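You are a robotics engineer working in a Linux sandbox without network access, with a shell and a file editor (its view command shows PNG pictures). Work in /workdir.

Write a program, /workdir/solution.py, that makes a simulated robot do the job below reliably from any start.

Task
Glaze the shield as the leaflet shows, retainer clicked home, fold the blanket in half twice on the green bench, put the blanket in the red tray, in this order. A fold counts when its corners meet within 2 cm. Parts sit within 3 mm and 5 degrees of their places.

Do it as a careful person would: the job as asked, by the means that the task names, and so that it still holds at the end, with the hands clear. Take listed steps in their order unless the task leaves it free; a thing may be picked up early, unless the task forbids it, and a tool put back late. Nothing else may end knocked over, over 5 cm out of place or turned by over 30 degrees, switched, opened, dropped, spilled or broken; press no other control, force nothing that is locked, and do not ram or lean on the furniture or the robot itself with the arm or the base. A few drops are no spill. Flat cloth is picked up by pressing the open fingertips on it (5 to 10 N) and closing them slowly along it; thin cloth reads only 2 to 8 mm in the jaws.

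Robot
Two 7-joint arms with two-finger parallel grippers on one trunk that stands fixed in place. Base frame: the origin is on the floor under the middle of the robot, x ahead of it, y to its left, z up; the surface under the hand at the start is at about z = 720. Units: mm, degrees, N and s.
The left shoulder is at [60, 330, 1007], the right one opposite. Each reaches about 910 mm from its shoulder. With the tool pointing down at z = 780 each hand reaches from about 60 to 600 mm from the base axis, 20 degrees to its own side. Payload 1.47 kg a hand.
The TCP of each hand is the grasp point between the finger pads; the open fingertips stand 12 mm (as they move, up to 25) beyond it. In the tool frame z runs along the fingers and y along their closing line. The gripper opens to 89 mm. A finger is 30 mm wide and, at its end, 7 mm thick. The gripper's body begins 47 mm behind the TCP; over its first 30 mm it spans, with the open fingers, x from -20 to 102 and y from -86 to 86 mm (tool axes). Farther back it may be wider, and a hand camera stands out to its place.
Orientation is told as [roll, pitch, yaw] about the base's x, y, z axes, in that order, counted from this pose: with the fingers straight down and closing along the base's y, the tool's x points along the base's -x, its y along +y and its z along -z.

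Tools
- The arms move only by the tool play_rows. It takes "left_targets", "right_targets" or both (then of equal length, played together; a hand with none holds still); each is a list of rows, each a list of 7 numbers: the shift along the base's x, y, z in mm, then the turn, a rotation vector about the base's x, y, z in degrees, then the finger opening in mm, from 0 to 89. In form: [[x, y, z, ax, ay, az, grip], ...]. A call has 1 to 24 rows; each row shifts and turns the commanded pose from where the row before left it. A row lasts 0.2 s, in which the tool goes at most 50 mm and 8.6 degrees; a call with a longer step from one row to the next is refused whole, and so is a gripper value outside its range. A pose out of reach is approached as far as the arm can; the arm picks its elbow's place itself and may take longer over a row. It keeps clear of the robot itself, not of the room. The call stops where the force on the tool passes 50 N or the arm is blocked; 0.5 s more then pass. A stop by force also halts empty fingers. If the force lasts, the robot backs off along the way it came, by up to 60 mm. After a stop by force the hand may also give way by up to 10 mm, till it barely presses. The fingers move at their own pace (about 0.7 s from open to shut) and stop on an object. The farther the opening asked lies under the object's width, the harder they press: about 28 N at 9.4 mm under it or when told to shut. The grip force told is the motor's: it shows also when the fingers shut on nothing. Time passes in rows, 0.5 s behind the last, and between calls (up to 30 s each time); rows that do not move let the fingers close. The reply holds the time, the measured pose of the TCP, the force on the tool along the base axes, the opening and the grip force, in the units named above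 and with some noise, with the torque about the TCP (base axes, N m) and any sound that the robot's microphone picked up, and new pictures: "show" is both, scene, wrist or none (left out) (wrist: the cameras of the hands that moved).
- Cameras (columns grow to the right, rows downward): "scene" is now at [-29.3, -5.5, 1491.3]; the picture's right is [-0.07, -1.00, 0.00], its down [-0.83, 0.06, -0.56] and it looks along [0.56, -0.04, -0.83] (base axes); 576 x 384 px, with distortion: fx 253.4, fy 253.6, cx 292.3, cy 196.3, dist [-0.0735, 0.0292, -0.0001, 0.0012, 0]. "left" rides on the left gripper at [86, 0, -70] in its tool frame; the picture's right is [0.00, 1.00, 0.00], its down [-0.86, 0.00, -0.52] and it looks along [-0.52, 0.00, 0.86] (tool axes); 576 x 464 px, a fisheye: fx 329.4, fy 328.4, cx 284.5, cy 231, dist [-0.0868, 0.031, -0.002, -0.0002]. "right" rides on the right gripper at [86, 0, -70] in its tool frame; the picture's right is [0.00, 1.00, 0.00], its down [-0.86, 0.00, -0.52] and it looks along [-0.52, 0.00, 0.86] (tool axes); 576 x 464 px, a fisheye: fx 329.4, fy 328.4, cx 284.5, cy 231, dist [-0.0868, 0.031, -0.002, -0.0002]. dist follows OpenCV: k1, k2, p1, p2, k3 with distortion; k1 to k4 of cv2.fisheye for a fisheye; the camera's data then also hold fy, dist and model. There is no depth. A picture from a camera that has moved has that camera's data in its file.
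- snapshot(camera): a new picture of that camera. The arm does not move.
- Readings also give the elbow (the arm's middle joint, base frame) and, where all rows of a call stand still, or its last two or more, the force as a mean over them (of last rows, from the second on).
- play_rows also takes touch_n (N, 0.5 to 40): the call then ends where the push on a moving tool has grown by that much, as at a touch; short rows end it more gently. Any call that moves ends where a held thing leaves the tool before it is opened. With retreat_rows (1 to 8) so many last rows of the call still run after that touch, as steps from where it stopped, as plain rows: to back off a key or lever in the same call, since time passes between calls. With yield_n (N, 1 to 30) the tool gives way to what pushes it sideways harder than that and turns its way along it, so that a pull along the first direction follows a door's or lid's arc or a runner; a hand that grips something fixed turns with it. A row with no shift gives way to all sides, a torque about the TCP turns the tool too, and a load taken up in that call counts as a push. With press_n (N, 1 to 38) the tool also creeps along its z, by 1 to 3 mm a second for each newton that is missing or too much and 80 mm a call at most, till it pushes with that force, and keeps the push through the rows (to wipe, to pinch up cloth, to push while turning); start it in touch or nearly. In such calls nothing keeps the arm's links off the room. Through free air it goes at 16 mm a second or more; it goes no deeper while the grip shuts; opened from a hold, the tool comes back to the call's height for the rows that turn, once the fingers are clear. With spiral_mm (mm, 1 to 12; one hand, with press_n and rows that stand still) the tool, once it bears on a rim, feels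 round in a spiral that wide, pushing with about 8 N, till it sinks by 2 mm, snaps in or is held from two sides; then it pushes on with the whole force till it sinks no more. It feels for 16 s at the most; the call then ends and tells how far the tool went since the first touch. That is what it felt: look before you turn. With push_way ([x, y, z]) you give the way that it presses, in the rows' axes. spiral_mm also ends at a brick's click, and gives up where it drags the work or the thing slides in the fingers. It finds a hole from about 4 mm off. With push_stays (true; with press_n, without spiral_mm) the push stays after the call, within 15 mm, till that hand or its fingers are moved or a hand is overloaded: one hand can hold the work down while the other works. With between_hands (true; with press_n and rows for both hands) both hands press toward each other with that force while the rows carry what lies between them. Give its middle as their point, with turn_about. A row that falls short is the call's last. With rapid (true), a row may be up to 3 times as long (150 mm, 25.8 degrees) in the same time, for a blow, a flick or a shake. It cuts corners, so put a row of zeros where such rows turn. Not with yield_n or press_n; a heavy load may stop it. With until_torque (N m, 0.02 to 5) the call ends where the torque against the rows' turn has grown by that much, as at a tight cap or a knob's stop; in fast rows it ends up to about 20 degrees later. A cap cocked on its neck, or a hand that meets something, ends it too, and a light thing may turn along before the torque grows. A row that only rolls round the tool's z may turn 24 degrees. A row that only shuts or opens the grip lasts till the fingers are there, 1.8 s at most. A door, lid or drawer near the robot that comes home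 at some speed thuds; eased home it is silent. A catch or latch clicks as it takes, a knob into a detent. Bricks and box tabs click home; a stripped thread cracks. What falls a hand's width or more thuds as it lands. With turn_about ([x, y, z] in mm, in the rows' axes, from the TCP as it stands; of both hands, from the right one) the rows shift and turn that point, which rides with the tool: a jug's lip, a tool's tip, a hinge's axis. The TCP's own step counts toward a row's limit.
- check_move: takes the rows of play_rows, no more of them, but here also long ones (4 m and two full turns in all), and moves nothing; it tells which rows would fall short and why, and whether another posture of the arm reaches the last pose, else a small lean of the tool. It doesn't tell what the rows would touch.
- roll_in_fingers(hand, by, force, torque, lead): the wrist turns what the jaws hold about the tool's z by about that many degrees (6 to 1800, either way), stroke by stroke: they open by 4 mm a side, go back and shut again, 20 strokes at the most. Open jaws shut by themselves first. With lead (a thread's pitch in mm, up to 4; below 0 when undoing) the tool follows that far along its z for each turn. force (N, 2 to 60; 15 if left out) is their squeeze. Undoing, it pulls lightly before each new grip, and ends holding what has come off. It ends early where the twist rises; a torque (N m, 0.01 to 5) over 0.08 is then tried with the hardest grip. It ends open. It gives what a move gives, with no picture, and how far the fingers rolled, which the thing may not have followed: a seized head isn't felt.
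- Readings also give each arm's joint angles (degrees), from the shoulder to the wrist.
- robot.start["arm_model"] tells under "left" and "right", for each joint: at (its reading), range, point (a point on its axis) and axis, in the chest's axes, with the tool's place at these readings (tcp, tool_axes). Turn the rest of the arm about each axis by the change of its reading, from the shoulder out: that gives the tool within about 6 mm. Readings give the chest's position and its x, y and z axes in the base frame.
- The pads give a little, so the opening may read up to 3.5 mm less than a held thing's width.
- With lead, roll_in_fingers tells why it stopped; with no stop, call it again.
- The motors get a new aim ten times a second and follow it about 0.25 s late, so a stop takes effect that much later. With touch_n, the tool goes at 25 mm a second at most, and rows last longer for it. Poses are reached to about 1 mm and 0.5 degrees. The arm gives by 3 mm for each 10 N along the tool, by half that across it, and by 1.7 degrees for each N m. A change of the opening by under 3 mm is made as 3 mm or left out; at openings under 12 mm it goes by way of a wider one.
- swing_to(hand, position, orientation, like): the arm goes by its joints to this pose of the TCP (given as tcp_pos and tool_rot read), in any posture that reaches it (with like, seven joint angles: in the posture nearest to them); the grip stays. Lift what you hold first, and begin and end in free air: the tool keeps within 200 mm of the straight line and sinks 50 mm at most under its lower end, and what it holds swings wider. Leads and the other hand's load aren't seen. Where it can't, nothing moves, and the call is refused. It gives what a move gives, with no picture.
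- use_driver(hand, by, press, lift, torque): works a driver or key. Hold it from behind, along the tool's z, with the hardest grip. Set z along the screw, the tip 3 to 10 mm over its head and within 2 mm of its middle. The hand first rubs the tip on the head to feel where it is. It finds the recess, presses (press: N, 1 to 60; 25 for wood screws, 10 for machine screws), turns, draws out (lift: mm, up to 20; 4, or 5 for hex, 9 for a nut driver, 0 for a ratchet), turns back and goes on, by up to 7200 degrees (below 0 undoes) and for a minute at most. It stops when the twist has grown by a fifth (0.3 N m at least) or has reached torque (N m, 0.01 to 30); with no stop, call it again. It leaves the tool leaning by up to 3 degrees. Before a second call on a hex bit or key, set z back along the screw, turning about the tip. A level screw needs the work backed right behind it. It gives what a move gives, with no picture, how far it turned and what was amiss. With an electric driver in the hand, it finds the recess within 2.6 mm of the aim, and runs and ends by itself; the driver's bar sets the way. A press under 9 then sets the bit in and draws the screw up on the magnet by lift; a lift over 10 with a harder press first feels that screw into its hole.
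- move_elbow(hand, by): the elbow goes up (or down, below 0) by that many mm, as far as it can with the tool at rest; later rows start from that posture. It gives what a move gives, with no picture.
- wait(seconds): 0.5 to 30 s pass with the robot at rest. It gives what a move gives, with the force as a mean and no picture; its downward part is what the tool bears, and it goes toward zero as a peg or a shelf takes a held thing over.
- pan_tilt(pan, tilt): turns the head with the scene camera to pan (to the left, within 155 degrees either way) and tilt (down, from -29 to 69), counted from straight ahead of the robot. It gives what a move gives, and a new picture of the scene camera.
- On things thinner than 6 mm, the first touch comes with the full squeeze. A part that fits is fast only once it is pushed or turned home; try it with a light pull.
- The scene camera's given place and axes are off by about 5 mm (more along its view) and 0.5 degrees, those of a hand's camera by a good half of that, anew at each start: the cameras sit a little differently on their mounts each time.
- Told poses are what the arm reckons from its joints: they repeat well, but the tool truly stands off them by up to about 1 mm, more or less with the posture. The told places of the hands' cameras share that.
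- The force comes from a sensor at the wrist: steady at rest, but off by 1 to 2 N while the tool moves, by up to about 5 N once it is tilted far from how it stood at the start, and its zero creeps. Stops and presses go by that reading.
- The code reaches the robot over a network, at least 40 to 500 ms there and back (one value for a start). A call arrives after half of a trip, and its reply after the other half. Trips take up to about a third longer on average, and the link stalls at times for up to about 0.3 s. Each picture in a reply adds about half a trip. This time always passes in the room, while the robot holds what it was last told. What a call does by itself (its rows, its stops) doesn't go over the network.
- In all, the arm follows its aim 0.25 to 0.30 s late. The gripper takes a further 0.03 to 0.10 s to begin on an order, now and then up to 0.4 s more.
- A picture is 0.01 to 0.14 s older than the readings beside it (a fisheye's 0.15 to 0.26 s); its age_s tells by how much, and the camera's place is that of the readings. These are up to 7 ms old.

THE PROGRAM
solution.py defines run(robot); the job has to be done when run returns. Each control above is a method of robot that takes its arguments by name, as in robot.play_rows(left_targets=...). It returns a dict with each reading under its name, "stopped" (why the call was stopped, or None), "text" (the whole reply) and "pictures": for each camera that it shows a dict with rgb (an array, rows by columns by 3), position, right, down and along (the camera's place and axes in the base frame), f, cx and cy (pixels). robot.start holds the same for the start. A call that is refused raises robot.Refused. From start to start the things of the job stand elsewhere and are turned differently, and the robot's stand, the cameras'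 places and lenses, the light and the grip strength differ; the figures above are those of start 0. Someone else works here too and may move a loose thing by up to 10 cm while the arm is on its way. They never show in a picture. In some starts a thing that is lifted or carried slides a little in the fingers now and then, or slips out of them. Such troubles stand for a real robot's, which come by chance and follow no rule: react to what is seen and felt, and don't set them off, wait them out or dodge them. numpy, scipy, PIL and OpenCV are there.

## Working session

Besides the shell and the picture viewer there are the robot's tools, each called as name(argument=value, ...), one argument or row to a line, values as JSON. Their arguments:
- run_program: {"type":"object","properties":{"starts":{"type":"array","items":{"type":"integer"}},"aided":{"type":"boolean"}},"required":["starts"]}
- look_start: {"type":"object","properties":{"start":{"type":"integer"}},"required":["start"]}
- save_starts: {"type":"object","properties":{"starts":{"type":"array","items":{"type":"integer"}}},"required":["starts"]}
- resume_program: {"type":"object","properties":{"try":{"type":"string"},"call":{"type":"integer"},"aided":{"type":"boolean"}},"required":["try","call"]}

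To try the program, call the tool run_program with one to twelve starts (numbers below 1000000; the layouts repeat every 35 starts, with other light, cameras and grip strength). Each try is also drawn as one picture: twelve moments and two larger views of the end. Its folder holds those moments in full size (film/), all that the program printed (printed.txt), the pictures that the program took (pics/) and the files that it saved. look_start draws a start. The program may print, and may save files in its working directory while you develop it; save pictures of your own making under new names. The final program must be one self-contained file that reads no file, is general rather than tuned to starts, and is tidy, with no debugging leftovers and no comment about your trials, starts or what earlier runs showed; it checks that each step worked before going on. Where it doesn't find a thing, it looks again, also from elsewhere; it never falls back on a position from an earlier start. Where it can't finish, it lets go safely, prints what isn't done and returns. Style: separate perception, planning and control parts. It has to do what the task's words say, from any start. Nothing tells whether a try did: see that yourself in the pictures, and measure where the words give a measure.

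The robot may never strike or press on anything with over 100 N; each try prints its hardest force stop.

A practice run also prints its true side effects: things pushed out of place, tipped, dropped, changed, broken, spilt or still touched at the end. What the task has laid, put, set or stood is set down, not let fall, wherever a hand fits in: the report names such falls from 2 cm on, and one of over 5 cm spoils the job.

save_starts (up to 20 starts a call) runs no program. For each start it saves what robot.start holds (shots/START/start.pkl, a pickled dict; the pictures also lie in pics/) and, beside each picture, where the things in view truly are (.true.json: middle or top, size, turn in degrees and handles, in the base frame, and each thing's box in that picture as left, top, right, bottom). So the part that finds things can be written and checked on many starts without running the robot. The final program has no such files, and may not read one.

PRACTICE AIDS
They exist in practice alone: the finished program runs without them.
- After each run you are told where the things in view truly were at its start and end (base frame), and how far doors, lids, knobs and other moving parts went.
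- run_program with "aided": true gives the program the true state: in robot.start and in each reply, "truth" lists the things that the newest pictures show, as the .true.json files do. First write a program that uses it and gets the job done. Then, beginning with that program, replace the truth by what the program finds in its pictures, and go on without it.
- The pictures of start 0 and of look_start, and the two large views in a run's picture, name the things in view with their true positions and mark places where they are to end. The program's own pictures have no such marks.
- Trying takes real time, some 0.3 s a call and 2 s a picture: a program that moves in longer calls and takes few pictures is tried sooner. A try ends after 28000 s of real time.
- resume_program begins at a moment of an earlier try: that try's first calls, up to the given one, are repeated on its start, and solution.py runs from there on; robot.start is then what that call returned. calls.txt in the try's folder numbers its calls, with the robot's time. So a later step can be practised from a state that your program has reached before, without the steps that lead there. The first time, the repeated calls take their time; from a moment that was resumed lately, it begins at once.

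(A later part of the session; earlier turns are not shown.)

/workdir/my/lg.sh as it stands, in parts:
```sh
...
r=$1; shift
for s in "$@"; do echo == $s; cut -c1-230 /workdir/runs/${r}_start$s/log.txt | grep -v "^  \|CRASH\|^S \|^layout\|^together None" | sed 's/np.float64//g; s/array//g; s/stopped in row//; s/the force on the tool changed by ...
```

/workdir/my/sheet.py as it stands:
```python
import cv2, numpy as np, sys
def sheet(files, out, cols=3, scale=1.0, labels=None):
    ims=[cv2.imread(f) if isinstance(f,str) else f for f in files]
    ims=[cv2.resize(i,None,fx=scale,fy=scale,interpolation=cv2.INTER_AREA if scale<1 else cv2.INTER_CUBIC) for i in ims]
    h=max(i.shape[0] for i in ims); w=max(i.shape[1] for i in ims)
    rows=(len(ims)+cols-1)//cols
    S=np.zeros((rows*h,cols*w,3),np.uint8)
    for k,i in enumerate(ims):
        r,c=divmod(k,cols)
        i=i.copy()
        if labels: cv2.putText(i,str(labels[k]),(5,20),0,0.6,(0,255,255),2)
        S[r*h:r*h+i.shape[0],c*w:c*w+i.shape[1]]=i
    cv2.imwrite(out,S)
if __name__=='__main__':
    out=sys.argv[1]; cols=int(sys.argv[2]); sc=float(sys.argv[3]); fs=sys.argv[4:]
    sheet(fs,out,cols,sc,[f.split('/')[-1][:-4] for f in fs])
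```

run_program(
  starts=[8,9,13,18],
  aided=true,
)

```text
start 8: the program ran to its end; ended at 289 s after 136 calls; force stops 0; side effects: none; picture: runs/012_start8/film.png
truly, at the start (base frame, mm): cover lens middle [485.0, 270.0, 733.0], turned 0.0 degrees; cover lens middle [488.0, 443.0, 733.0], turned 0.0 degrees; filter lens middle [488.0, 348.0, 733.0], turned 3.0 degrees; lens retainer middle [495.0, 165.0, 726.0], turned 4.0 degrees; blanket middle [649.0, -25.0, 738.0], its own corners [[675.0, 23.0, 721.0], [769.0, -68.0, 725.0], [571.0, -74.0, 721.0], [516.0, 112.0, 721.0]], 34% lying open; green bench top [745.0, 30.0, 720.0], turned -90.0 degrees; blanket tray top [660.0, -360.0, 724.0], turned -90.0 degrees; hand shield middle [756.0, 365.0, 744.0], turned -90.0 degrees
truly, at the end (base frame, mm): cover lens middle [485.0, 270.0, 733.0], turned 0.0 degrees; cover lens middle [488.0, 443.0, 733.0], turned 0.0 degrees; filter lens middle [488.0, 348.0, 733.0], turned 3.0 degrees; lens retainer middle [495.0, 165.0, 726.0], turned 4.0 degrees; blanket middle [649.0, -25.0, 738.0], its own corners [[675.0, 23.0, 721.0], [769.0, -68.0, 725.0], [571.0, -74.0, 721.0], [516.0, 112.0, 721.0]], 34% lying open; green bench top [745.0, 30.0, 720.0], turned -90.0 degrees; blanket tray top [660.0, -360.0, 724.0], turned -90.0 degrees; red tray middle [660.0, -360.0, 737.0], turned -90.0 degrees; leaflet middle [951.0, -266.0, 853.0], turned -96.0 degrees

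start 9: the program ran to its end; ended at 160 s after 65 calls; force stops 0; side effects: none; picture: runs/012_start9/film.png
truly, at the start (base frame, mm): cover lens middle [477.0, 271.0, 733.0], turned -3.0 degrees; cover lens middle [477.0, 445.0, 733.0], turned 0.0 degrees; filter lens middle [483.0, 358.0, 733.0], turned 3.0 degrees; lens retainer middle [496.0, 159.0, 726.0], turned -8.0 degrees; blanket middle [637.0, -27.0, 740.0], its own corners [[658.0, 48.0, 721.0], [754.0, -53.0, 721.0], [529.0, -105.0, 721.0], [545.0, 89.0, 722.0]], 29% lying open; green bench top [745.0, 30.0, 720.0], turned -90.0 degrees; blanket tray top [660.0, -360.0, 724.0], turned -90.0 degrees; hand shield middle [756.0, 365.0, 744.0], turned -90.0 degrees; red tray middle [660.0, -360.0, 737.0], turned -90.0 degrees
truly, at the end (base frame, mm): cover lens middle [477.0, 271.0, 733.0], turned -3.0 degrees; cover lens middle [477.0, 445.0, 733.0], turned 0.0 degrees; filter lens middle [483.0, 358.0, 733.0], turned 3.0 degrees; lens retainer middle [496.0, 159.0, 726.0], turned -8.0 degrees; blanket middle [637.0, -27.0, 740.0], its own corners [[658.0, 48.0, 721.0], [754.0, -53.0, 721.0], [529.0, -105.0, 721.0], [545.0, 89.0, 722.0]], 29% lying open; green bench top [745.0, 30.0, 720.0], turned -90.0 degrees; blanket tray top [660.0, -360.0, 724.0], turned -90.0 degrees; red tray middle [660.0, -360.0, 737.0], turned -90.0 degrees; leaflet middle [940.0, -350.0, 853.0], turned -91.0 degrees

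start 13: the program ran to its end; ended at 299 s after 134 calls; force stops 0; side effects: none; picture: runs/012_start13/film.png
truly, at the start (base frame, mm): cover lens middle [485.0, 270.0, 733.0], turned 0.0 degrees; cover lens middle [490.0, 437.0, 733.0], turned 1.0 degrees; filter lens middle [481.0, 362.0, 733.0], turned 3.0 degrees; lens retainer middle [450.0, 144.0, 726.0], turned 68.0 degrees; blanket middle [691.0, -32.0, 739.0], its own corners [[730.0, 39.0, 721.0], [812.0, -68.0, 722.0], [563.0, -98.0, 721.0], [649.0, 99.0, 722.0]], 30% lying open; blanket tray top [660.0, -360.0, 724.0], turned -90.0 degrees; red tray middle [660.0, -360.0, 737.0], turned -90.0 degrees; hand shield middle [756.0, 365.0, 744.0], turned -90.0 degrees
truly, at the end (base frame, mm): cover lens middle [485.0, 270.0, 733.0], turned 0.0 degrees; cover lens middle [490.0, 437.0, 733.0], turned 1.0 degrees; filter lens middle [481.0, 362.0, 733.0], turned 3.0 degrees; lens retainer middle [450.0, 144.0, 726.0], turned 68.0 degrees; blanket middle [691.0, -32.0, 739.0], its own corners [[730.0, 39.0, 721.0], [812.0, -68.0, 722.0], [563.0, -98.0, 721.0], [649.0, 99.0, 722.0]], 30% lying open; green bench top [745.0, 30.0, 720.0], turned -90.0 degrees; blanket tray top [660.0, -360.0, 724.0], turned -90.0 degrees; red tray middle [660.0, -360.0, 737.0], turned -90.0 degrees

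start 18: the program ran to its end; ended at 143 s after 67 calls; force stops 0; side effects: none; picture: runs/012_start18/film.png
truly, at the start (base frame, mm): cover lens middle [487.0, 317.0, 733.0], turned -11.0 degrees; cover lens middle [486.0, 486.0, 733.0], turned 9.0 degrees; filter lens middle [487.0, 410.0, 733.0], turned -2.0 degrees; lens retainer middle [457.0, 173.0, 726.0], turned -78.0 degrees; blanket middle [645.0, -20.0, 739.0], its own corners [[686.0, 67.0, 721.0], [775.0, -52.0, 721.0], [536.0, -53.0, 721.0], [591.0, 109.0, 722.0]], 30% lying open; green bench top [745.0, 80.0, 720.0], turned -90.0 degrees; blanket tray top [660.0, -310.0, 724.0], turned -90.0 degrees; red tray middle [660.0, -310.0, 737.0], turned -90.0 degrees; hand shield middle [756.0, 415.0, 744.0], turned -90.0 degrees
truly, at the end (base frame, mm): cover lens middle [487.0, 317.0, 733.0], turned -11.0 degrees; cover lens middle [486.0, 486.0, 733.0], turned 9.0 degrees; filter lens middle [487.0, 410.0, 733.0], turned -2.0 degrees; lens retainer middle [457.0, 173.0, 726.0], turned -78.0 degrees; blanket middle [645.0, -20.0, 739.0], its own corners [[686.0, 67.0, 721.0], [775.0, -52.0, 721.0], [536.0, -53.0, 721.0], [591.0, 109.0, 722.0]], 30% lying open; green bench top [745.0, 80.0, 720.0], turned -90.0 degrees; blanket tray top [660.0, -310.0, 724.0], turned -90.0 degrees; red tray middle [660.0, -310.0, 737.0], turned -90.0 degrees
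```

```bash
cd /workdir; for s in 8 9 13 18; do sed 's/np.float64//g; s/array//g; s/\.0)/)/g; s/, None//g' runs/012_start$s/log.txt | cut -c1-330; done; ls runs/012_start8/v | grep png | tr '\n' ' '
```

```text
S [756. 365.]
395 110 left (0, 25, 180, 0, 150) 10 [((1)), ([(1), (1)], ([0., 0.])), ([(2), (4)], ([0., 0.]))]
395 110 left (0, 10, 180, 0, 150) 19 [((2)), ([(1), (1)], ([0., 0.])), ([(1), (2)], ([0., 0.]))]
395 110 left (90, 25, 180, 0, 140) 28 [((3)), ([(1), (1)], ([0., 0.])), ([(2), (1)], ([0., 0.]))]
395 110 left (90, 10, 180, 0, 140) 37 [((1)), ([(1), (1)], ([0., 0.])), ([(2), (2)], ([0., 0.]))]
395 110 left (90, 30, 90, 0, 130) 46 [((2)), ([(2), (1)], ([0., 0.])), ([(1), (2)], ([0., 0.]))]
395 110 left (90, 15, 90, -6, 130) 56 [((1)), ([(1), (1)], ([-6.,  0.])), ([(2), (2)], ([-6.,  0.]))]
395 110 left (90, 6, 90, -6, 130) 65 [((1)), ([(1), (1)], ([-6.,  0.])), ([(1), (3)], ([-6.,  0.]))]
395 110 right (0, 25, 180, 0, 150) 74 [((3)), ([(1), (1)], ([30.,  0.])), ([(2), (1)], ([0., 0.]))]
395 110 right (0, 10, 180, 0, 150) 84 [((1)), ([(37), (46)], ([30.,  0.])), ([(1), (1)], ([0., 0.]))]
395 110 right (90, 25, 180, 0, 140) 94 [((3)), ([(1), (1)], ([28.,  0.])), ([(1), (3)], ([0., 0.]))]
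395 110 right (90, 10, 180, 0, 140) 104 [((0)), ([(38), (47)], ([28.,  0.])), ([(2), (4)], ([0., 0.]))]
395 110 right (90, 30, 90, 0, 130) 115 [((1)), ([(1), (1)], ([ 0., 26.])), ([(1), (2)], ([0., 0.]))]
395 110 right (90, 15, 90, -6, 130) 125 [((2)), ([(1), (1)], ([-6., 32.])), ([(1), (1)], ([-6.,  0.]))]
395 110 right (90, 6, 90, -6, 130) 135 [((2)), ([(1), (1)], ([-6., 32.])), ([(2), (2)], ([-6.,  0.]))]
S [756. 365.]
395 -90 right (0, 25, 180, 0, 150) 10 [((1)), ([(1), (1)], ([0., 0.])), ([(1), (1)], ([0., 0.]))]
395 -90 right (0, 10, 180, 0, 150) 19 [((1)), ([(0), (1)], ([0., 0.])), ([(0), (3)], ([0., 0.]))]
395 -90 right (90, 25, 180, 0, 140) 28 [((1)), ([(1), (0)], ([0., 0.])), ([(1), (2)], ([0., 0.]))]
395 -90 right (90, 10, 180, 0, 140) 37 [((1)), ([(2), (2)], ([0., 0.])), ([(3), (2)], ([0., 0.]))]
395 -90 right (90, 30, 90, 0, 130) 46 [((1)), ([(2), (0)], ([0., 0.])), ([(3), (2)], ([0., 0.]))]
395 -90 right (90, 15, 90, -6, 130) 55 [((2)), ([(1), (2)], ([-6.,  0.])), ([(1), (3)], ([-6.,  0.]))]
395 -90 right (90, 6, 90, -6, 130) 64 [((1)), ([(2), (1)], ([-6.,  0.])), ([(1), (0)], ([-6.,  0.]))]
S [756. 365.]
295 110 left (0, 25, 180, 0, 150) 10 [((1)), ([(0), (1)], ([0., 0.])), ([(2), (0)], ([0., 0.]))]
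295 110 left (0, 10, 180, 0, 150) 20 [((1)), ([(0), (1)], ([0., 0.])), ([(1), (1)], ([0., 0.]))]
295 110 left (90, 25, 180, 0, 140) 29 [((1)), ([(1), (2)], ([0., 0.])), ([(2), (2)], ([0., 0.]))]
295 110 left (90, 10, 180, 0, 140) 38 [((1)), ([(0), (1)], ([0., 0.])), ([(2), (1)], ([0., 0.]))]
295 110 left (90, 30, 90, 0, 130) 47 [((1)), ([(1), (1)], ([0., 0.])), ([(1), (2)], ([0., 0.]))]
295 110 left (90, 15, 90, -6, 130) 56 [((2)), ([(1), (1)], ([-6.,  0.])), ([(1), (1)], ([-6.,  0.]))]
295 110 left (90, 6, 90, -6, 130) 65 [((2)), ([(1), (1)], ([-6.,  0.])), ([(2), (2)], ([-6.,  0.]))]
295 110 right (0, 25, 180, 0, 150) 74 [((2)), ([(1), (1)], ([12.,  0.])), ([(2), (3)], ([0., 0.]))]
295 110 right (0, 10, 180, 0, 150) 83 [((0)), ([(1), (2)], ([12.,  0.])), ([(2), (2)], ([0., 0.]))]
295 110 right (90, 25, 180, 0, 140) 92 [((1)), ([(1), (1)], ([10.,  0.])), ([(0), (1)], ([0., 0.]))]
295 110 right (90, 10, 180, 0, 140) 102 [((1)), ([(1), (1)], ([10.,  0.])), ([(2), (2)], ([0., 0.]))]
295 110 right (90, 30, 90, 0, 130) 112 [((1)), ([(1), (1)], ([0., 6.])), ([(1), (2)], ([0., 0.]))]
295 110 right (90, 15, 90, -6, 130) 123 [((1)), ([(1), (1)], ([-6., 12.])), ([(0), (2)], ([-6.,  0.]))]
295 110 right (90, 6, 90, -6, 130) 133 [((2)), ([(1), (0)], ([-6., 12.])), ([(0), (2)], ([-6.,  0.]))]
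S [756. 415.]
295 -90 right (0, 25, 180, 0, 150) 10 [((2)), ([(2), (1)], ([0., 0.])), ([(1), (1)], ([0., 0.]))]
295 -90 right (0, 10, 180, 0, 150) 19 [((0)), ([(2), (1)], ([0., 0.])), ([(2), (2)], ([0., 0.]))]
295 -90 right (90, 25, 180, 0, 140) 28 [((1)), ([(1), (1)], ([0., 0.])), ([(1), (1)], ([0., 0.]))]
295 -90 right (90, 10, 180, 0, 140) 38 [((1)), ([(2), (1)], ([0., 0.])), ([(1), (1)], ([0., 0.]))]
295 -90 right (90, 30, 90, 0, 130) 47 [((0)), ([(1), (1)], ([0., 0.])), ([(0), (2)], ([0., 0.]))]
295 -90 right (90, 15, 90, -6, 130) 57 [((2)), ([(2), (0)], ([-6.,  0.])), ([(1), (1)], ([-6.,  0.]))]
295 -90 right (90, 6, 90, -6, 130) 66 [((1)), ([(1), (1)], ([-6.,  0.])), ([(1), (1)], ([-6.,  0.]))]
008_scene.png 017_scene.png 026_scene.png 035_scene.png 044_scene.png 054_scene.png 063_scene.png 072_scene.png 082_scene.png 092_scene.png 102_scene.png 113_scene.png 123_scene.png 133_scene.png 
```

```bash
cd /workdir; ls runs/011_start102/v | head -30 | tr '\n' ' '; ls runs/011_start102/film | tr '\n' ' '; python3 my/sheet.py my/a.png 3 1.0 $(ls runs/011_start102/v/*.png | head -6); grep -h "felt\|fingers" runs/010_start*/log.txt | head -8
```

```text
003_left.json 003_left.png 004_left.json 004_left.png 005_left.json 005_left.png 006_left.json 006_left.png 007_left.json 007_left.png 008_left.json 008_left.png 013_left.json 013_left.png 014_left.json 014_left.png 015_left.json 015_left.png 023_left.json 023_left.png 024_left.json 024_left.png 025_left.json 025_left.png 032_left.json 032_left.png 033_left.json 033_left.png 034_left.json 034_left.png 00_0s.png 01_42s.png 02_64s.png 03_98s.png 04_139s.png 05_174s.png 06_245s.png 07_307s.png 08_425s.png 09_592s.png 10_659s.png 11_736s.png felt [ -0.    0.7 -11.1] 39.60 [0.  0.  0.7]
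fingers -0.19
felt [-0.5  1.  -8.9] 40.00 [-0.1  0.1  0.4]
felt [ 1.   0.2 -6. ] 40.00 [-0.2  0.   0.5]
felt [ 0.1 -0.7 -4.2] 40.40 [ 0.  -0.3  0.6]
felt [0.1 0.2 4.3] 50.00 [0.  0.3 0.5]
felt [  1.   -0.4 -10.6] 40.30 [-0.1  0.   0.2]
fingers 0.38
```

View /workdir/my/a.png

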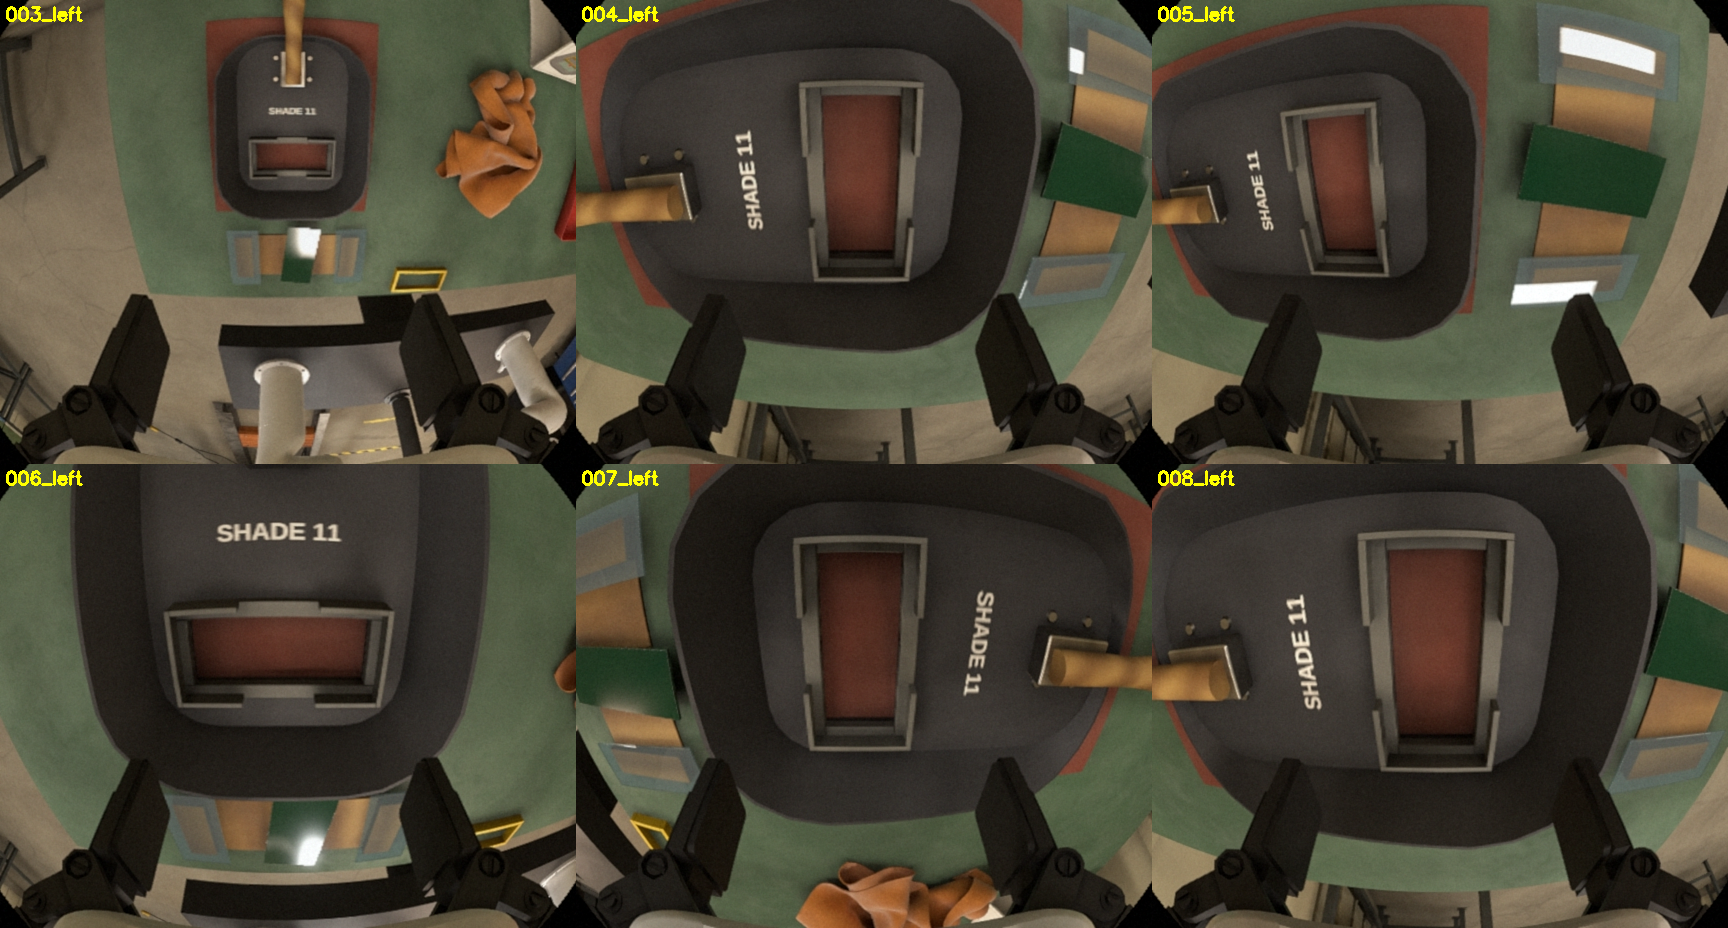

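```bash
cd /workdir; ls; ls src my; wc src/*; cat mk.sh
```

```text
mk.sh
my
pics
runs
shots
solution.py
src
start0
my:
a.png
b.png
cam.py
gv.py
ikchk.py
kin.py
lg.sh
mock.py
o.png
s0.png
s1.png
s2.png
segtest.py
sheet.py
starts.txt
t1.py
t2.py
t2b.py
t3.py
t4.py
t5.py
vt.py

src:
a_head.py
b_cam.py
c_ctl.py
d_outline.py
dev.py
e_parts.py
f_reach.py
g_clplan.py
g_glplan.py
h_hands.py
i_glaze.py
j_fold.py
old
x_10.py
x_11.py
x_12.py
x_a.py
x_gl.py
    112     359    3147 src/a_head.py
    102     629    4466 src/b_cam.py
    122     654    5786 src/c_ctl.py
    153     842    7472 src/d_outline.py
     46     387    3108 src/dev.py
    169    1139    8662 src/e_parts.py
     51     279    2039 src/f_reach.py
     86     544    4234 src/g_clplan.py
     79     480    3458 src/g_glplan.py
    123     634    5993 src/h_hands.py
    276    1401   13964 src/i_glaze.py
    276    1554   14778 src/j_fold.py
      0       0       0 src/old
     23     133    1054 src/x_10.py
     89     883    7085 src/x_11.py
     20     249    1641 src/x_12.py
     41     369    2739 src/x_a.py
     10      54     506 src/x_gl.py
   1778   10590   90132 total
#!/bin/bash
# mk.sh experiment : builds a development solution
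cd /workdir/src; cat a_head.py b_cam.py e_parts.py d_outline.py f_reach.py g_glplan.py g_clplan.py h_hands.py i_glaze.py j_fold.py dev.py x_a.py $1.py > ../solution.py
cd ..; python3 -c "import ast;ast.parse(open('solution.py').read())"wc: src/old: Is a directory
```

```bash
cd /workdir; cat src/a_head.py src/b_cam.py src/e_parts.py
```

```text
import copy
import itertools
from collections import namedtuple

import cv2
import numpy as np
from scipy import ndimage, optimize
from scipy.spatial.transform import Rotation

BENCH_Z = 720.0
HANDS = ("left", "right")
SIDE = {"left": 1, "right": -1}
OTHER = {"left": "right", "right": "left"}


class Trouble(Exception):
    """A step that did not work and cannot be put right."""


def note(*words):
    pass


# ---------------------------------------------------------------- geometry

def unit(v):
    v = np.asarray(v, float)
    return v / max(np.linalg.norm(v), 1e-9)


def heading(v):
    return float(np.degrees(np.arctan2(v[1], v[0])))


def towards(degrees):
    return np.array([np.cos(np.radians(degrees)), np.sin(np.radians(degrees))])


def across(v):
    return np.array([-v[1], v[0]])


def wrap(angle, period=360.0):
    return (angle + period / 2) % period - period / 2


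def at(xy, z):
    return np.array([xy[0], xy[1], z], float)


def turn(rotvec):
    return Rotation.from_rotvec(rotvec, degrees=True).as_matrix()


TOOL_DOWN = np.diag([-1.0, 1.0, -1.0])


class Pose(namedtuple("Pose", "p yaw lean")):
    """A TCP place, the turn about the fingers (not wrapped) and the fingers' lean from straight down."""

    def __new__(cls, p, yaw, lean=(0.0, 0.0)):
        return super().__new__(cls, np.array(p, float), float(yaw), np.array(lean, float))

    @classmethod
    def of(cls, p, axes, near_yaw):
        lean = unit(axes[:2, 2]) * np.degrees(np.arccos(np.clip(-axes[2, 2], -1, 1)))
        yaw = heading((turn([-lean[1], lean[0], 0]) @ axes @ TOOL_DOWN)[:, 0])
        return cls(p, near_yaw + wrap(yaw - near_yaw), lean)

    @property
    def axes(self):
        return turn([self.lean[1], -self.lean[0], 0]) @ turn([0, 0, self.yaw]) @ TOOL_DOWN

    def shifted(self, dx=0.0, dy=0.0, dz=0.0):
        return Pose(self.p + [dx, dy, dz], self.yaw, self.lean)

    def with_z(self, z):
        return Pose(at(self.p, z), self.yaw, self.lean)

    def blend(self, other, share):
        return Pose(*(a + (b - a) * share for a, b in zip(self, other)))



class Box(namedtuple("Box", "centre axes size")):
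    """A rigid part: its middle, its axes as columns (along, across, up) and its measures."""

    @classmethod
    def level(cls, centre, yaw, size):
        return cls(np.array(centre, float), turn([0, 0, yaw]), np.array(size, float))

    @property
    def yaw(self):
        return heading(self.axes[:, 0])

    @property
    def tilt(self):
        return float(np.degrees(np.arccos(np.clip(self.axes[2, 2], -1, 1))))

    def point(self, local):
        return self.centre + np.asarray(local, float) @ self.axes.T

    def local(self, point):
        return (np.asarray(point, float) - self.centre) @ self.axes

    def changed(self, change):
        """Shifted (mm) and turned (degrees) along its own axes."""
        return Box(self.point(change[:3]), self.axes @ turn(change[3:]), self.size)

    def facing(self, yaw):
        """The same box, its long axis counted the way that lies nearer to this yaw."""
        return self if abs(wrap(self.yaw - yaw)) <= 90 else self.changed([0, 0, 0, 0, 0, 180])

# -------------------------------------------------------------- perception

class Grid:
    """A level window on the bench, as a picture whose rows run along `ahead` and columns to its left."""

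    def __init__(self, centre, half, step, yaw=0.0):
        self.centre, self.step = np.array(centre[:2], float), step
        self.axes = np.array([towards(yaw), towards(yaw + 90)])
        self.shape = tuple(2 * int(round(h / step)) + 1 for h in np.broadcast_to(half, 2))
        self.middle = (np.array(self.shape) - 1) / 2
        self.xy = self.place(np.moveaxis(np.indices(self.shape), 0, -1))

    def place(self, cell):
        return self.centre + ((np.asarray(cell, float) - self.middle) * self.step) @ self.axes

    def cell(self, xy):
        return (np.asarray(xy, float)[..., :2] - self.centre) @ self.axes.T / self.step + self.middle

    def points(self, z):
        return np.dstack([self.xy, np.full(self.shape, float(z))])


class View:
    """One picture with its camera model."""

    def __init__(self, picture):
        self.rgb = np.asarray(picture["rgb"], np.float32)
        self.origin = np.array(picture["position"], float)
        u, _, vt = np.linalg.svd(np.array([picture["right"], picture["down"], picture["along"]], float))
        self.axes = u @ vt
        self.focal = np.array([picture["f"], picture.get("fy", picture["f"])], float)
        self.centre = np.array([picture["cx"], picture["cy"]], float)
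        self.dist = np.array(picture.get("dist", np.zeros(5)), float)
        self.fisheye = picture.get("model") == "fisheye"

    def remounted(self, mount):
        """The same picture from a camera shifted (mm) and turned (degrees) along its own axes."""
        other = copy.copy(self)
        other.origin, other.axes = self.origin + mount[:3] @ self.axes, turn(mount[3:]) @ self.axes
        return other

    def project(self, points):
        x, y, z = np.moveaxis((np.asarray(points, float) - self.origin) @ self.axes.T, -1, 0)
        k = self.dist
        if self.fisheye:
            r = np.hypot(x, y) + 1e-9
            t = np.minimum(np.arctan2(r, z), 1.5)
            gain = t * (1 + t ** 2 * (k[0] + t ** 2 * (k[1] + t ** 2 * (k[2] + t ** 2 * k[3])))) / r
            flat = x * gain, y * gain
        else:
            x, y = (np.clip(v / np.maximum(z, 1e-3), -2, 2) for v in (x, y))
            r2 = x * x + y * y
            gain = 1 + r2 * (k[0] + r2 * (k[1] + r2 * k[4]))
            flat = (x * gain + 2 * k[2] * x * y + k[3] * (r2 + 2 * x * x),
                    y * gain + 2 * k[3] * x * y + k[2] * (r2 + 2 * y * y))
        return np.stack(flat, -1) * self.focal + self.centre

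    def sample(self, points, image=None):
        """The picture's values at a 2-d array of points; zero outside the picture."""
        uv = self.project(points).astype(np.float32)
        return cv2.remap(self.rgb if image is None else image, uv[..., 0], uv[..., 1], cv2.INTER_LINEAR)

    def top(self, grid, z, image=None):
        return self.sample(grid.points(z), image)


def hues(rgb, blur=0.8):
    """Log ratios of red to green and of green to blue, and the brightness."""
    soft = cv2.GaussianBlur(rgb, (0, 0), blur) + 3.0
    logs = np.log(soft)
    return logs[..., 0] - logs[..., 1], logs[..., 1] - logs[..., 2], soft.max(-1)


def colour_classes(rgb):
    """Masks of the bench's, the blanket's, the tray's, the mat's and the retainer's colours."""
    rg, gb, bright = hues(rgb)
    lit = bright > 22
    green = lit & (rg < 0.02) & (gb > 0.14) & (gb < 0.6)
    if green.sum() > 0.03 * green.size:
        rg = rg - np.clip(np.median(rg[green]) + 0.13, -0.1, 0.1)
        gb = gb - np.clip(np.median(gb[green]) - 0.31, -0.1, 0.1)
        lit = bright > np.where(rg > 0.2, 0.55, 0.35) * np.median(bright[green])
    yellow = lit & (gb > 0.75) & (rg < 0.42) & (gb > 0.45 + 2.2 * rg)
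    red = lit & (rg > 0.75) & (gb < 0.62 * rg)
    mat = lit & (rg > 0.36) & (rg <= 0.75) & (gb < 0.62 * rg)
    cloth = lit & (rg > 0.2) & (rg + gb > 0.56) & ~yellow & ~red & ~mat
    bench = lit & (rg <= 0.2) & (gb - rg > 0.22) & (gb < 0.75)
    return dict(bench=bench, cloth=cloth, red=red, mat=mat, yellow=yellow)


def disc(radius):
    size = 2 * int(round(radius)) + 1
    return cv2.getStructuringElement(cv2.MORPH_ELLIPSE, (size, size))


def largest_blob(mask):
    labels, count = ndimage.label(mask)
    if not count:
        return mask
    return labels == 1 + np.argmax(np.bincount(labels.ravel())[1:])



PART_SIZE = {"cover": (108, 50, 2), "filter": (108, 50, 3), "retainer": (108, 50, 13), "pocket": (115, 57, 0)}
RIM_Z = BENCH_Z + 24.0
POCKET_DEPTH = 11.0
NOTCH = 20.0

# Each pattern is a list of rectangular bands: inner and outer distance from the part's edge, and weight.
PATTERNS = {"cover": [(-25, -1, 1.0), (2, 9, -1.0)],
            "filter": [(-25, -1, 1.0), (2, 9, -1.0)],
            "retainer": [(-7, 0, 1.0), (-25, -12, -0.5), (5, 12, -0.5)],
            "pocket": [(-3.5, 0, 1.0), (2, 10, -1.0)]}


def ramp(value, low, high):
    return np.clip((value - low) / (high - low), 0, 1)


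def bench_colour(view):
    green = colour_classes(view.rgb)["bench"]
    return np.median(view.rgb[green], 0) if green.mean() > 0.03 else None


def likeness(rgb, kind, bench):
    """How much each pixel looks like this kind of part, from 0 to 1."""
    r, g, b = np.moveaxis((cv2.GaussianBlur(rgb, (0, 0), 0.7) + 2) / (bench + 2), -1, 0)
    if kind == "cover":
        like = ramp(b, 0.68, 0.88) * ramp(b / g, 1.0, 1.1) * ramp(r / b, 1.5, 1.25)
    elif kind == "filter":
        like = ramp(g / r, 1.12, 1.35) * ramp(g, 0.12, 0.2) * ramp(g / b, 0.85, 1.0)
    elif kind == "retainer":
        like = ramp(g / b, 1.15, 1.5) * ramp(g * g / (b * r), 0.9, 1.08) * ramp(r / g, 1.0, 1.2) * ramp(r, 0.3, 0.5)
    else:
        like = ramp(g, 0.45, 1.0)
    return like.astype(np.float32)


def match(views, kind, bench, grid, z, yaws):
    """How well the kind's pattern fits at each cell of the grid, and at which yaw."""
    seen = np.mean([view.top(grid, z, likeness(view.rgb, kind, bench)) for view in views], 0).astype(np.float32)
    half = np.array(PART_SIZE[kind][:2]) / 2
    cells = Grid((0, 0), np.hypot(*(half + 12)), grid.step, heading(grid.axes[0])).xy
    scores = []
    for yaw in yaws:
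        beyond = (np.abs(cells @ np.array([towards(yaw), towards(yaw + 90)]).T) - half).max(-1)
        kernel = 0
        for inner, outer, weight in PATTERNS[kind]:
            band = ramp(np.minimum(beyond - inner, outer - beyond), -grid.step / 2, grid.step / 2)
            kernel = kernel + weight * band / band.sum()
        scores.append(cv2.filter2D(seen, -1, kernel.astype(np.float32), borderType=cv2.BORDER_REPLICATE))
    return np.max(scores, 0), np.asarray(yaws)[np.argmax(scores, 0)]


def candidates(views, kind, bench, grid, heights, yaws=range(0, 180, 5), least=0.35):
    """Level boxes where the kind's pattern fits, the best first."""
    found = []
    for z in heights:
        score, yaw = match(views, kind, bench, grid, z, yaws)
        peaks = (score == ndimage.maximum_filter(score, int(40 / grid.step))) & (score > least)
        found += [(score[cell], Box.level(at(grid.place(cell), z), yaw[cell], PART_SIZE[kind]))
                  for cell in zip(*np.nonzero(peaks))]
    kept = []
    for score, box in sorted(found, key=lambda pair: -pair[0]):
        if all(np.linalg.norm((box.centre - other.centre)[:2]) > 35 for _, other in kept):
            kept.append((score, box))
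    return kept


def edge_marks(box, kind, eye):
    """Points on the edges that bound the box as seen from `eye`, in its own axes, with their outward ways."""
    half, eye = box.size / 2, box.local(eye)
    points, ways = [], []
    for axis, sign in itertools.product((0, 1), (-1, 1)):
        for along in np.linspace(4 - half[1 - axis], half[1 - axis] - 4, (14, 26)[axis]):
            if kind != "pocket" or axis == 0 or abs(along) > NOTCH + 3:
                point = np.array([along, along, -half[2] if sign * eye[axis] > half[axis] else half[2]])
                point[axis] = sign * half[axis]
                points.append(point)
                ways.append(sign * np.eye(3)[axis])
    return np.array(points), np.array(ways)


def find_edges(view, like, box, kind, scope):
    """Where the picture shows each mark's edge, looking `scope` mm to both sides of it."""
    marks, ways = edge_marks(box, kind, view.origin)
    pixels = view.project(box.point(marks))
    tangents = view.project(box.point(marks + np.cross([0, 0, 1], ways))) - pixels
    normals = tangents[:, ::-1] * [1, -1] / np.linalg.norm(tangents, axis=1, keepdims=True)
    scale = np.sum((view.project(box.point(marks + ways)) - pixels) * normals, 1, keepdims=True)
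    normals, steps = normals * np.sign(scale), np.arange(-30, 30.1, 0.25)
    lines = (pixels[:, None] + normals[:, None] * steps[:, None]).astype(np.float32)

    def slope(image, blur):
        profile = np.mean([cv2.remap(image, *np.moveaxis(lines + (k * tangents[:, None]).astype(np.float32), -1, 0),
                                     cv2.INTER_LINEAR, borderMode=cv2.BORDER_REPLICATE) for k in (-1.2, 0, 1.2)], 0)
        return ndimage.gaussian_filter1d(profile, 4 * blur, axis=1, order=1) * 10 * blur

    drop = -slope(like, 1.2)
    if kind == "filter" and scope < 5:
        clarity = np.linalg.norm(slope(np.log(view.rgb + 8), 0.7), axis=-1)
        strength = clarity * (0.5 + 0.5 * ramp(drop, 0.02, 0.1))
    else:
        clarity = drop
        strength = np.linalg.norm(slope(view.rgb, 0.6), axis=-1) * ramp(drop, 0.02, 0.1) if scope <= 1 else drop
    nearness = np.maximum(1 - (steps / np.maximum(scope * np.abs(scale), 1.5)) ** 2, 0)
    best = np.argmax(strength * nearness ** 0.15, 1)
    height, width = like.shape
    good = (clarity[np.arange(len(best)), best] > 0.12) & np.all((pixels > 4) & (pixels < (width - 4, height - 4)), 1)
    return marks, normals, pixels + normals * steps[best, None], good


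def fit_box(views, kind, bench, box, slack, mount_slack=None, usable=None, scopes=(7, 4, 2, 1)):
    """Fits a box, and the camera's mount if asked, to the edges in the views.

    `slack` tells how far each of the six changes is expected to go. Returns the box, the change of the
    mount and the share of the marks that lie on an edge."""
    slack = np.r_[slack, np.zeros(6) if mount_slack is None else mount_slack, 0.4]
    free, change = slack > 0, np.zeros(13)
    likes = [likeness(view.rgb, kind, bench) for view in views]

    def misses(values, edges):
        change[free] = values
        moved, mount, bloom = box.changed(change[:6]), change[6:12], change[12]
        return [np.sum((view.remounted(mount).project(moved.point(marks)) - seen) * normals, 1) + bloom
                for view, (marks, normals, seen, _) in zip(views, edges)]

    for scope in scopes:
        edges = [find_edges(view.remounted(change[6:12]), like, box.changed(change[:6]), kind, scope)
                 for view, like in zip(views, likes)]
        marks, good = (np.concatenate([edge[k] for edge in edges]) for k in (0, 3))
        wanted = np.ones(len(marks), bool) if usable is None else usable(marks)
        noise = 0.35 * scope

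        def cost(values):
            off = np.concatenate(misses(values, edges))[good & wanted] / noise
            return np.r_[np.sign(off) * np.sqrt(np.log1p(off ** 2)), 2 * values / slack[free]]

        change[free] = optimize.least_squares(cost, change[free].copy(), max_nfev=25).x
    on_edge = good & (np.abs(np.concatenate(misses(change[free].copy(), edges))) < 1.0)
    return box.changed(change[:6]), change[6:12], float(on_edge[wanted].mean())


def locate_part(views, kind, bench, guess):
    """The part's pose near a guess, however it is tilted, and the share of its edges that were seen."""
    heights = guess.centre[2] + np.arange(-12, 25, 6)
    starts = candidates(views, kind, bench, Grid(guess.centre, 110, 1.5), heights[heights > BENCH_Z], least=0.2)
    starts.sort(key=lambda pair: np.linalg.norm((pair[1].centre - guess.centre)[:2]) - 100 * pair[0])
    best, most = None, 0.0
    for (_, start), (roll, pitch) in itertools.product(starts[:2], itertools.product((0, -20, 20), (0, -15, 15))):
        box, _, share = fit_box(views, kind, bench, start.changed([0, 0, 0, roll, pitch, 0]), [15, 15, 15, 20, 15, 15],
                                scopes=(10, 6, 4, 3, 2, 1))
        if share > most + 0.03 and box.centre[2] > BENCH_Z - 3 and box.tilt < 60:
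            best, most = box, share
        if most > 0.88:
            break
    return best, most


def locate_held(view, kind, bench, guess):
    """The part between the fingers, which may have slid or tipped in them."""
    best, most = guess, 0.0
    for shift, pitch in itertools.product((0, -10, 10), (0, -12, 12)):
        box, _, share = fit_box([view], kind, bench, guess.changed([shift, 0, 0, 0, pitch, 0]), [6, 0.5, 3, 2, 4, 0.4],
                                usable=lambda marks: (marks[:, 0] < -20) | (marks[:, 0] > 53))
        if share > most + 0.08:
            best, most = box, share
        if most > 0.8:
            break
    return best, most
```

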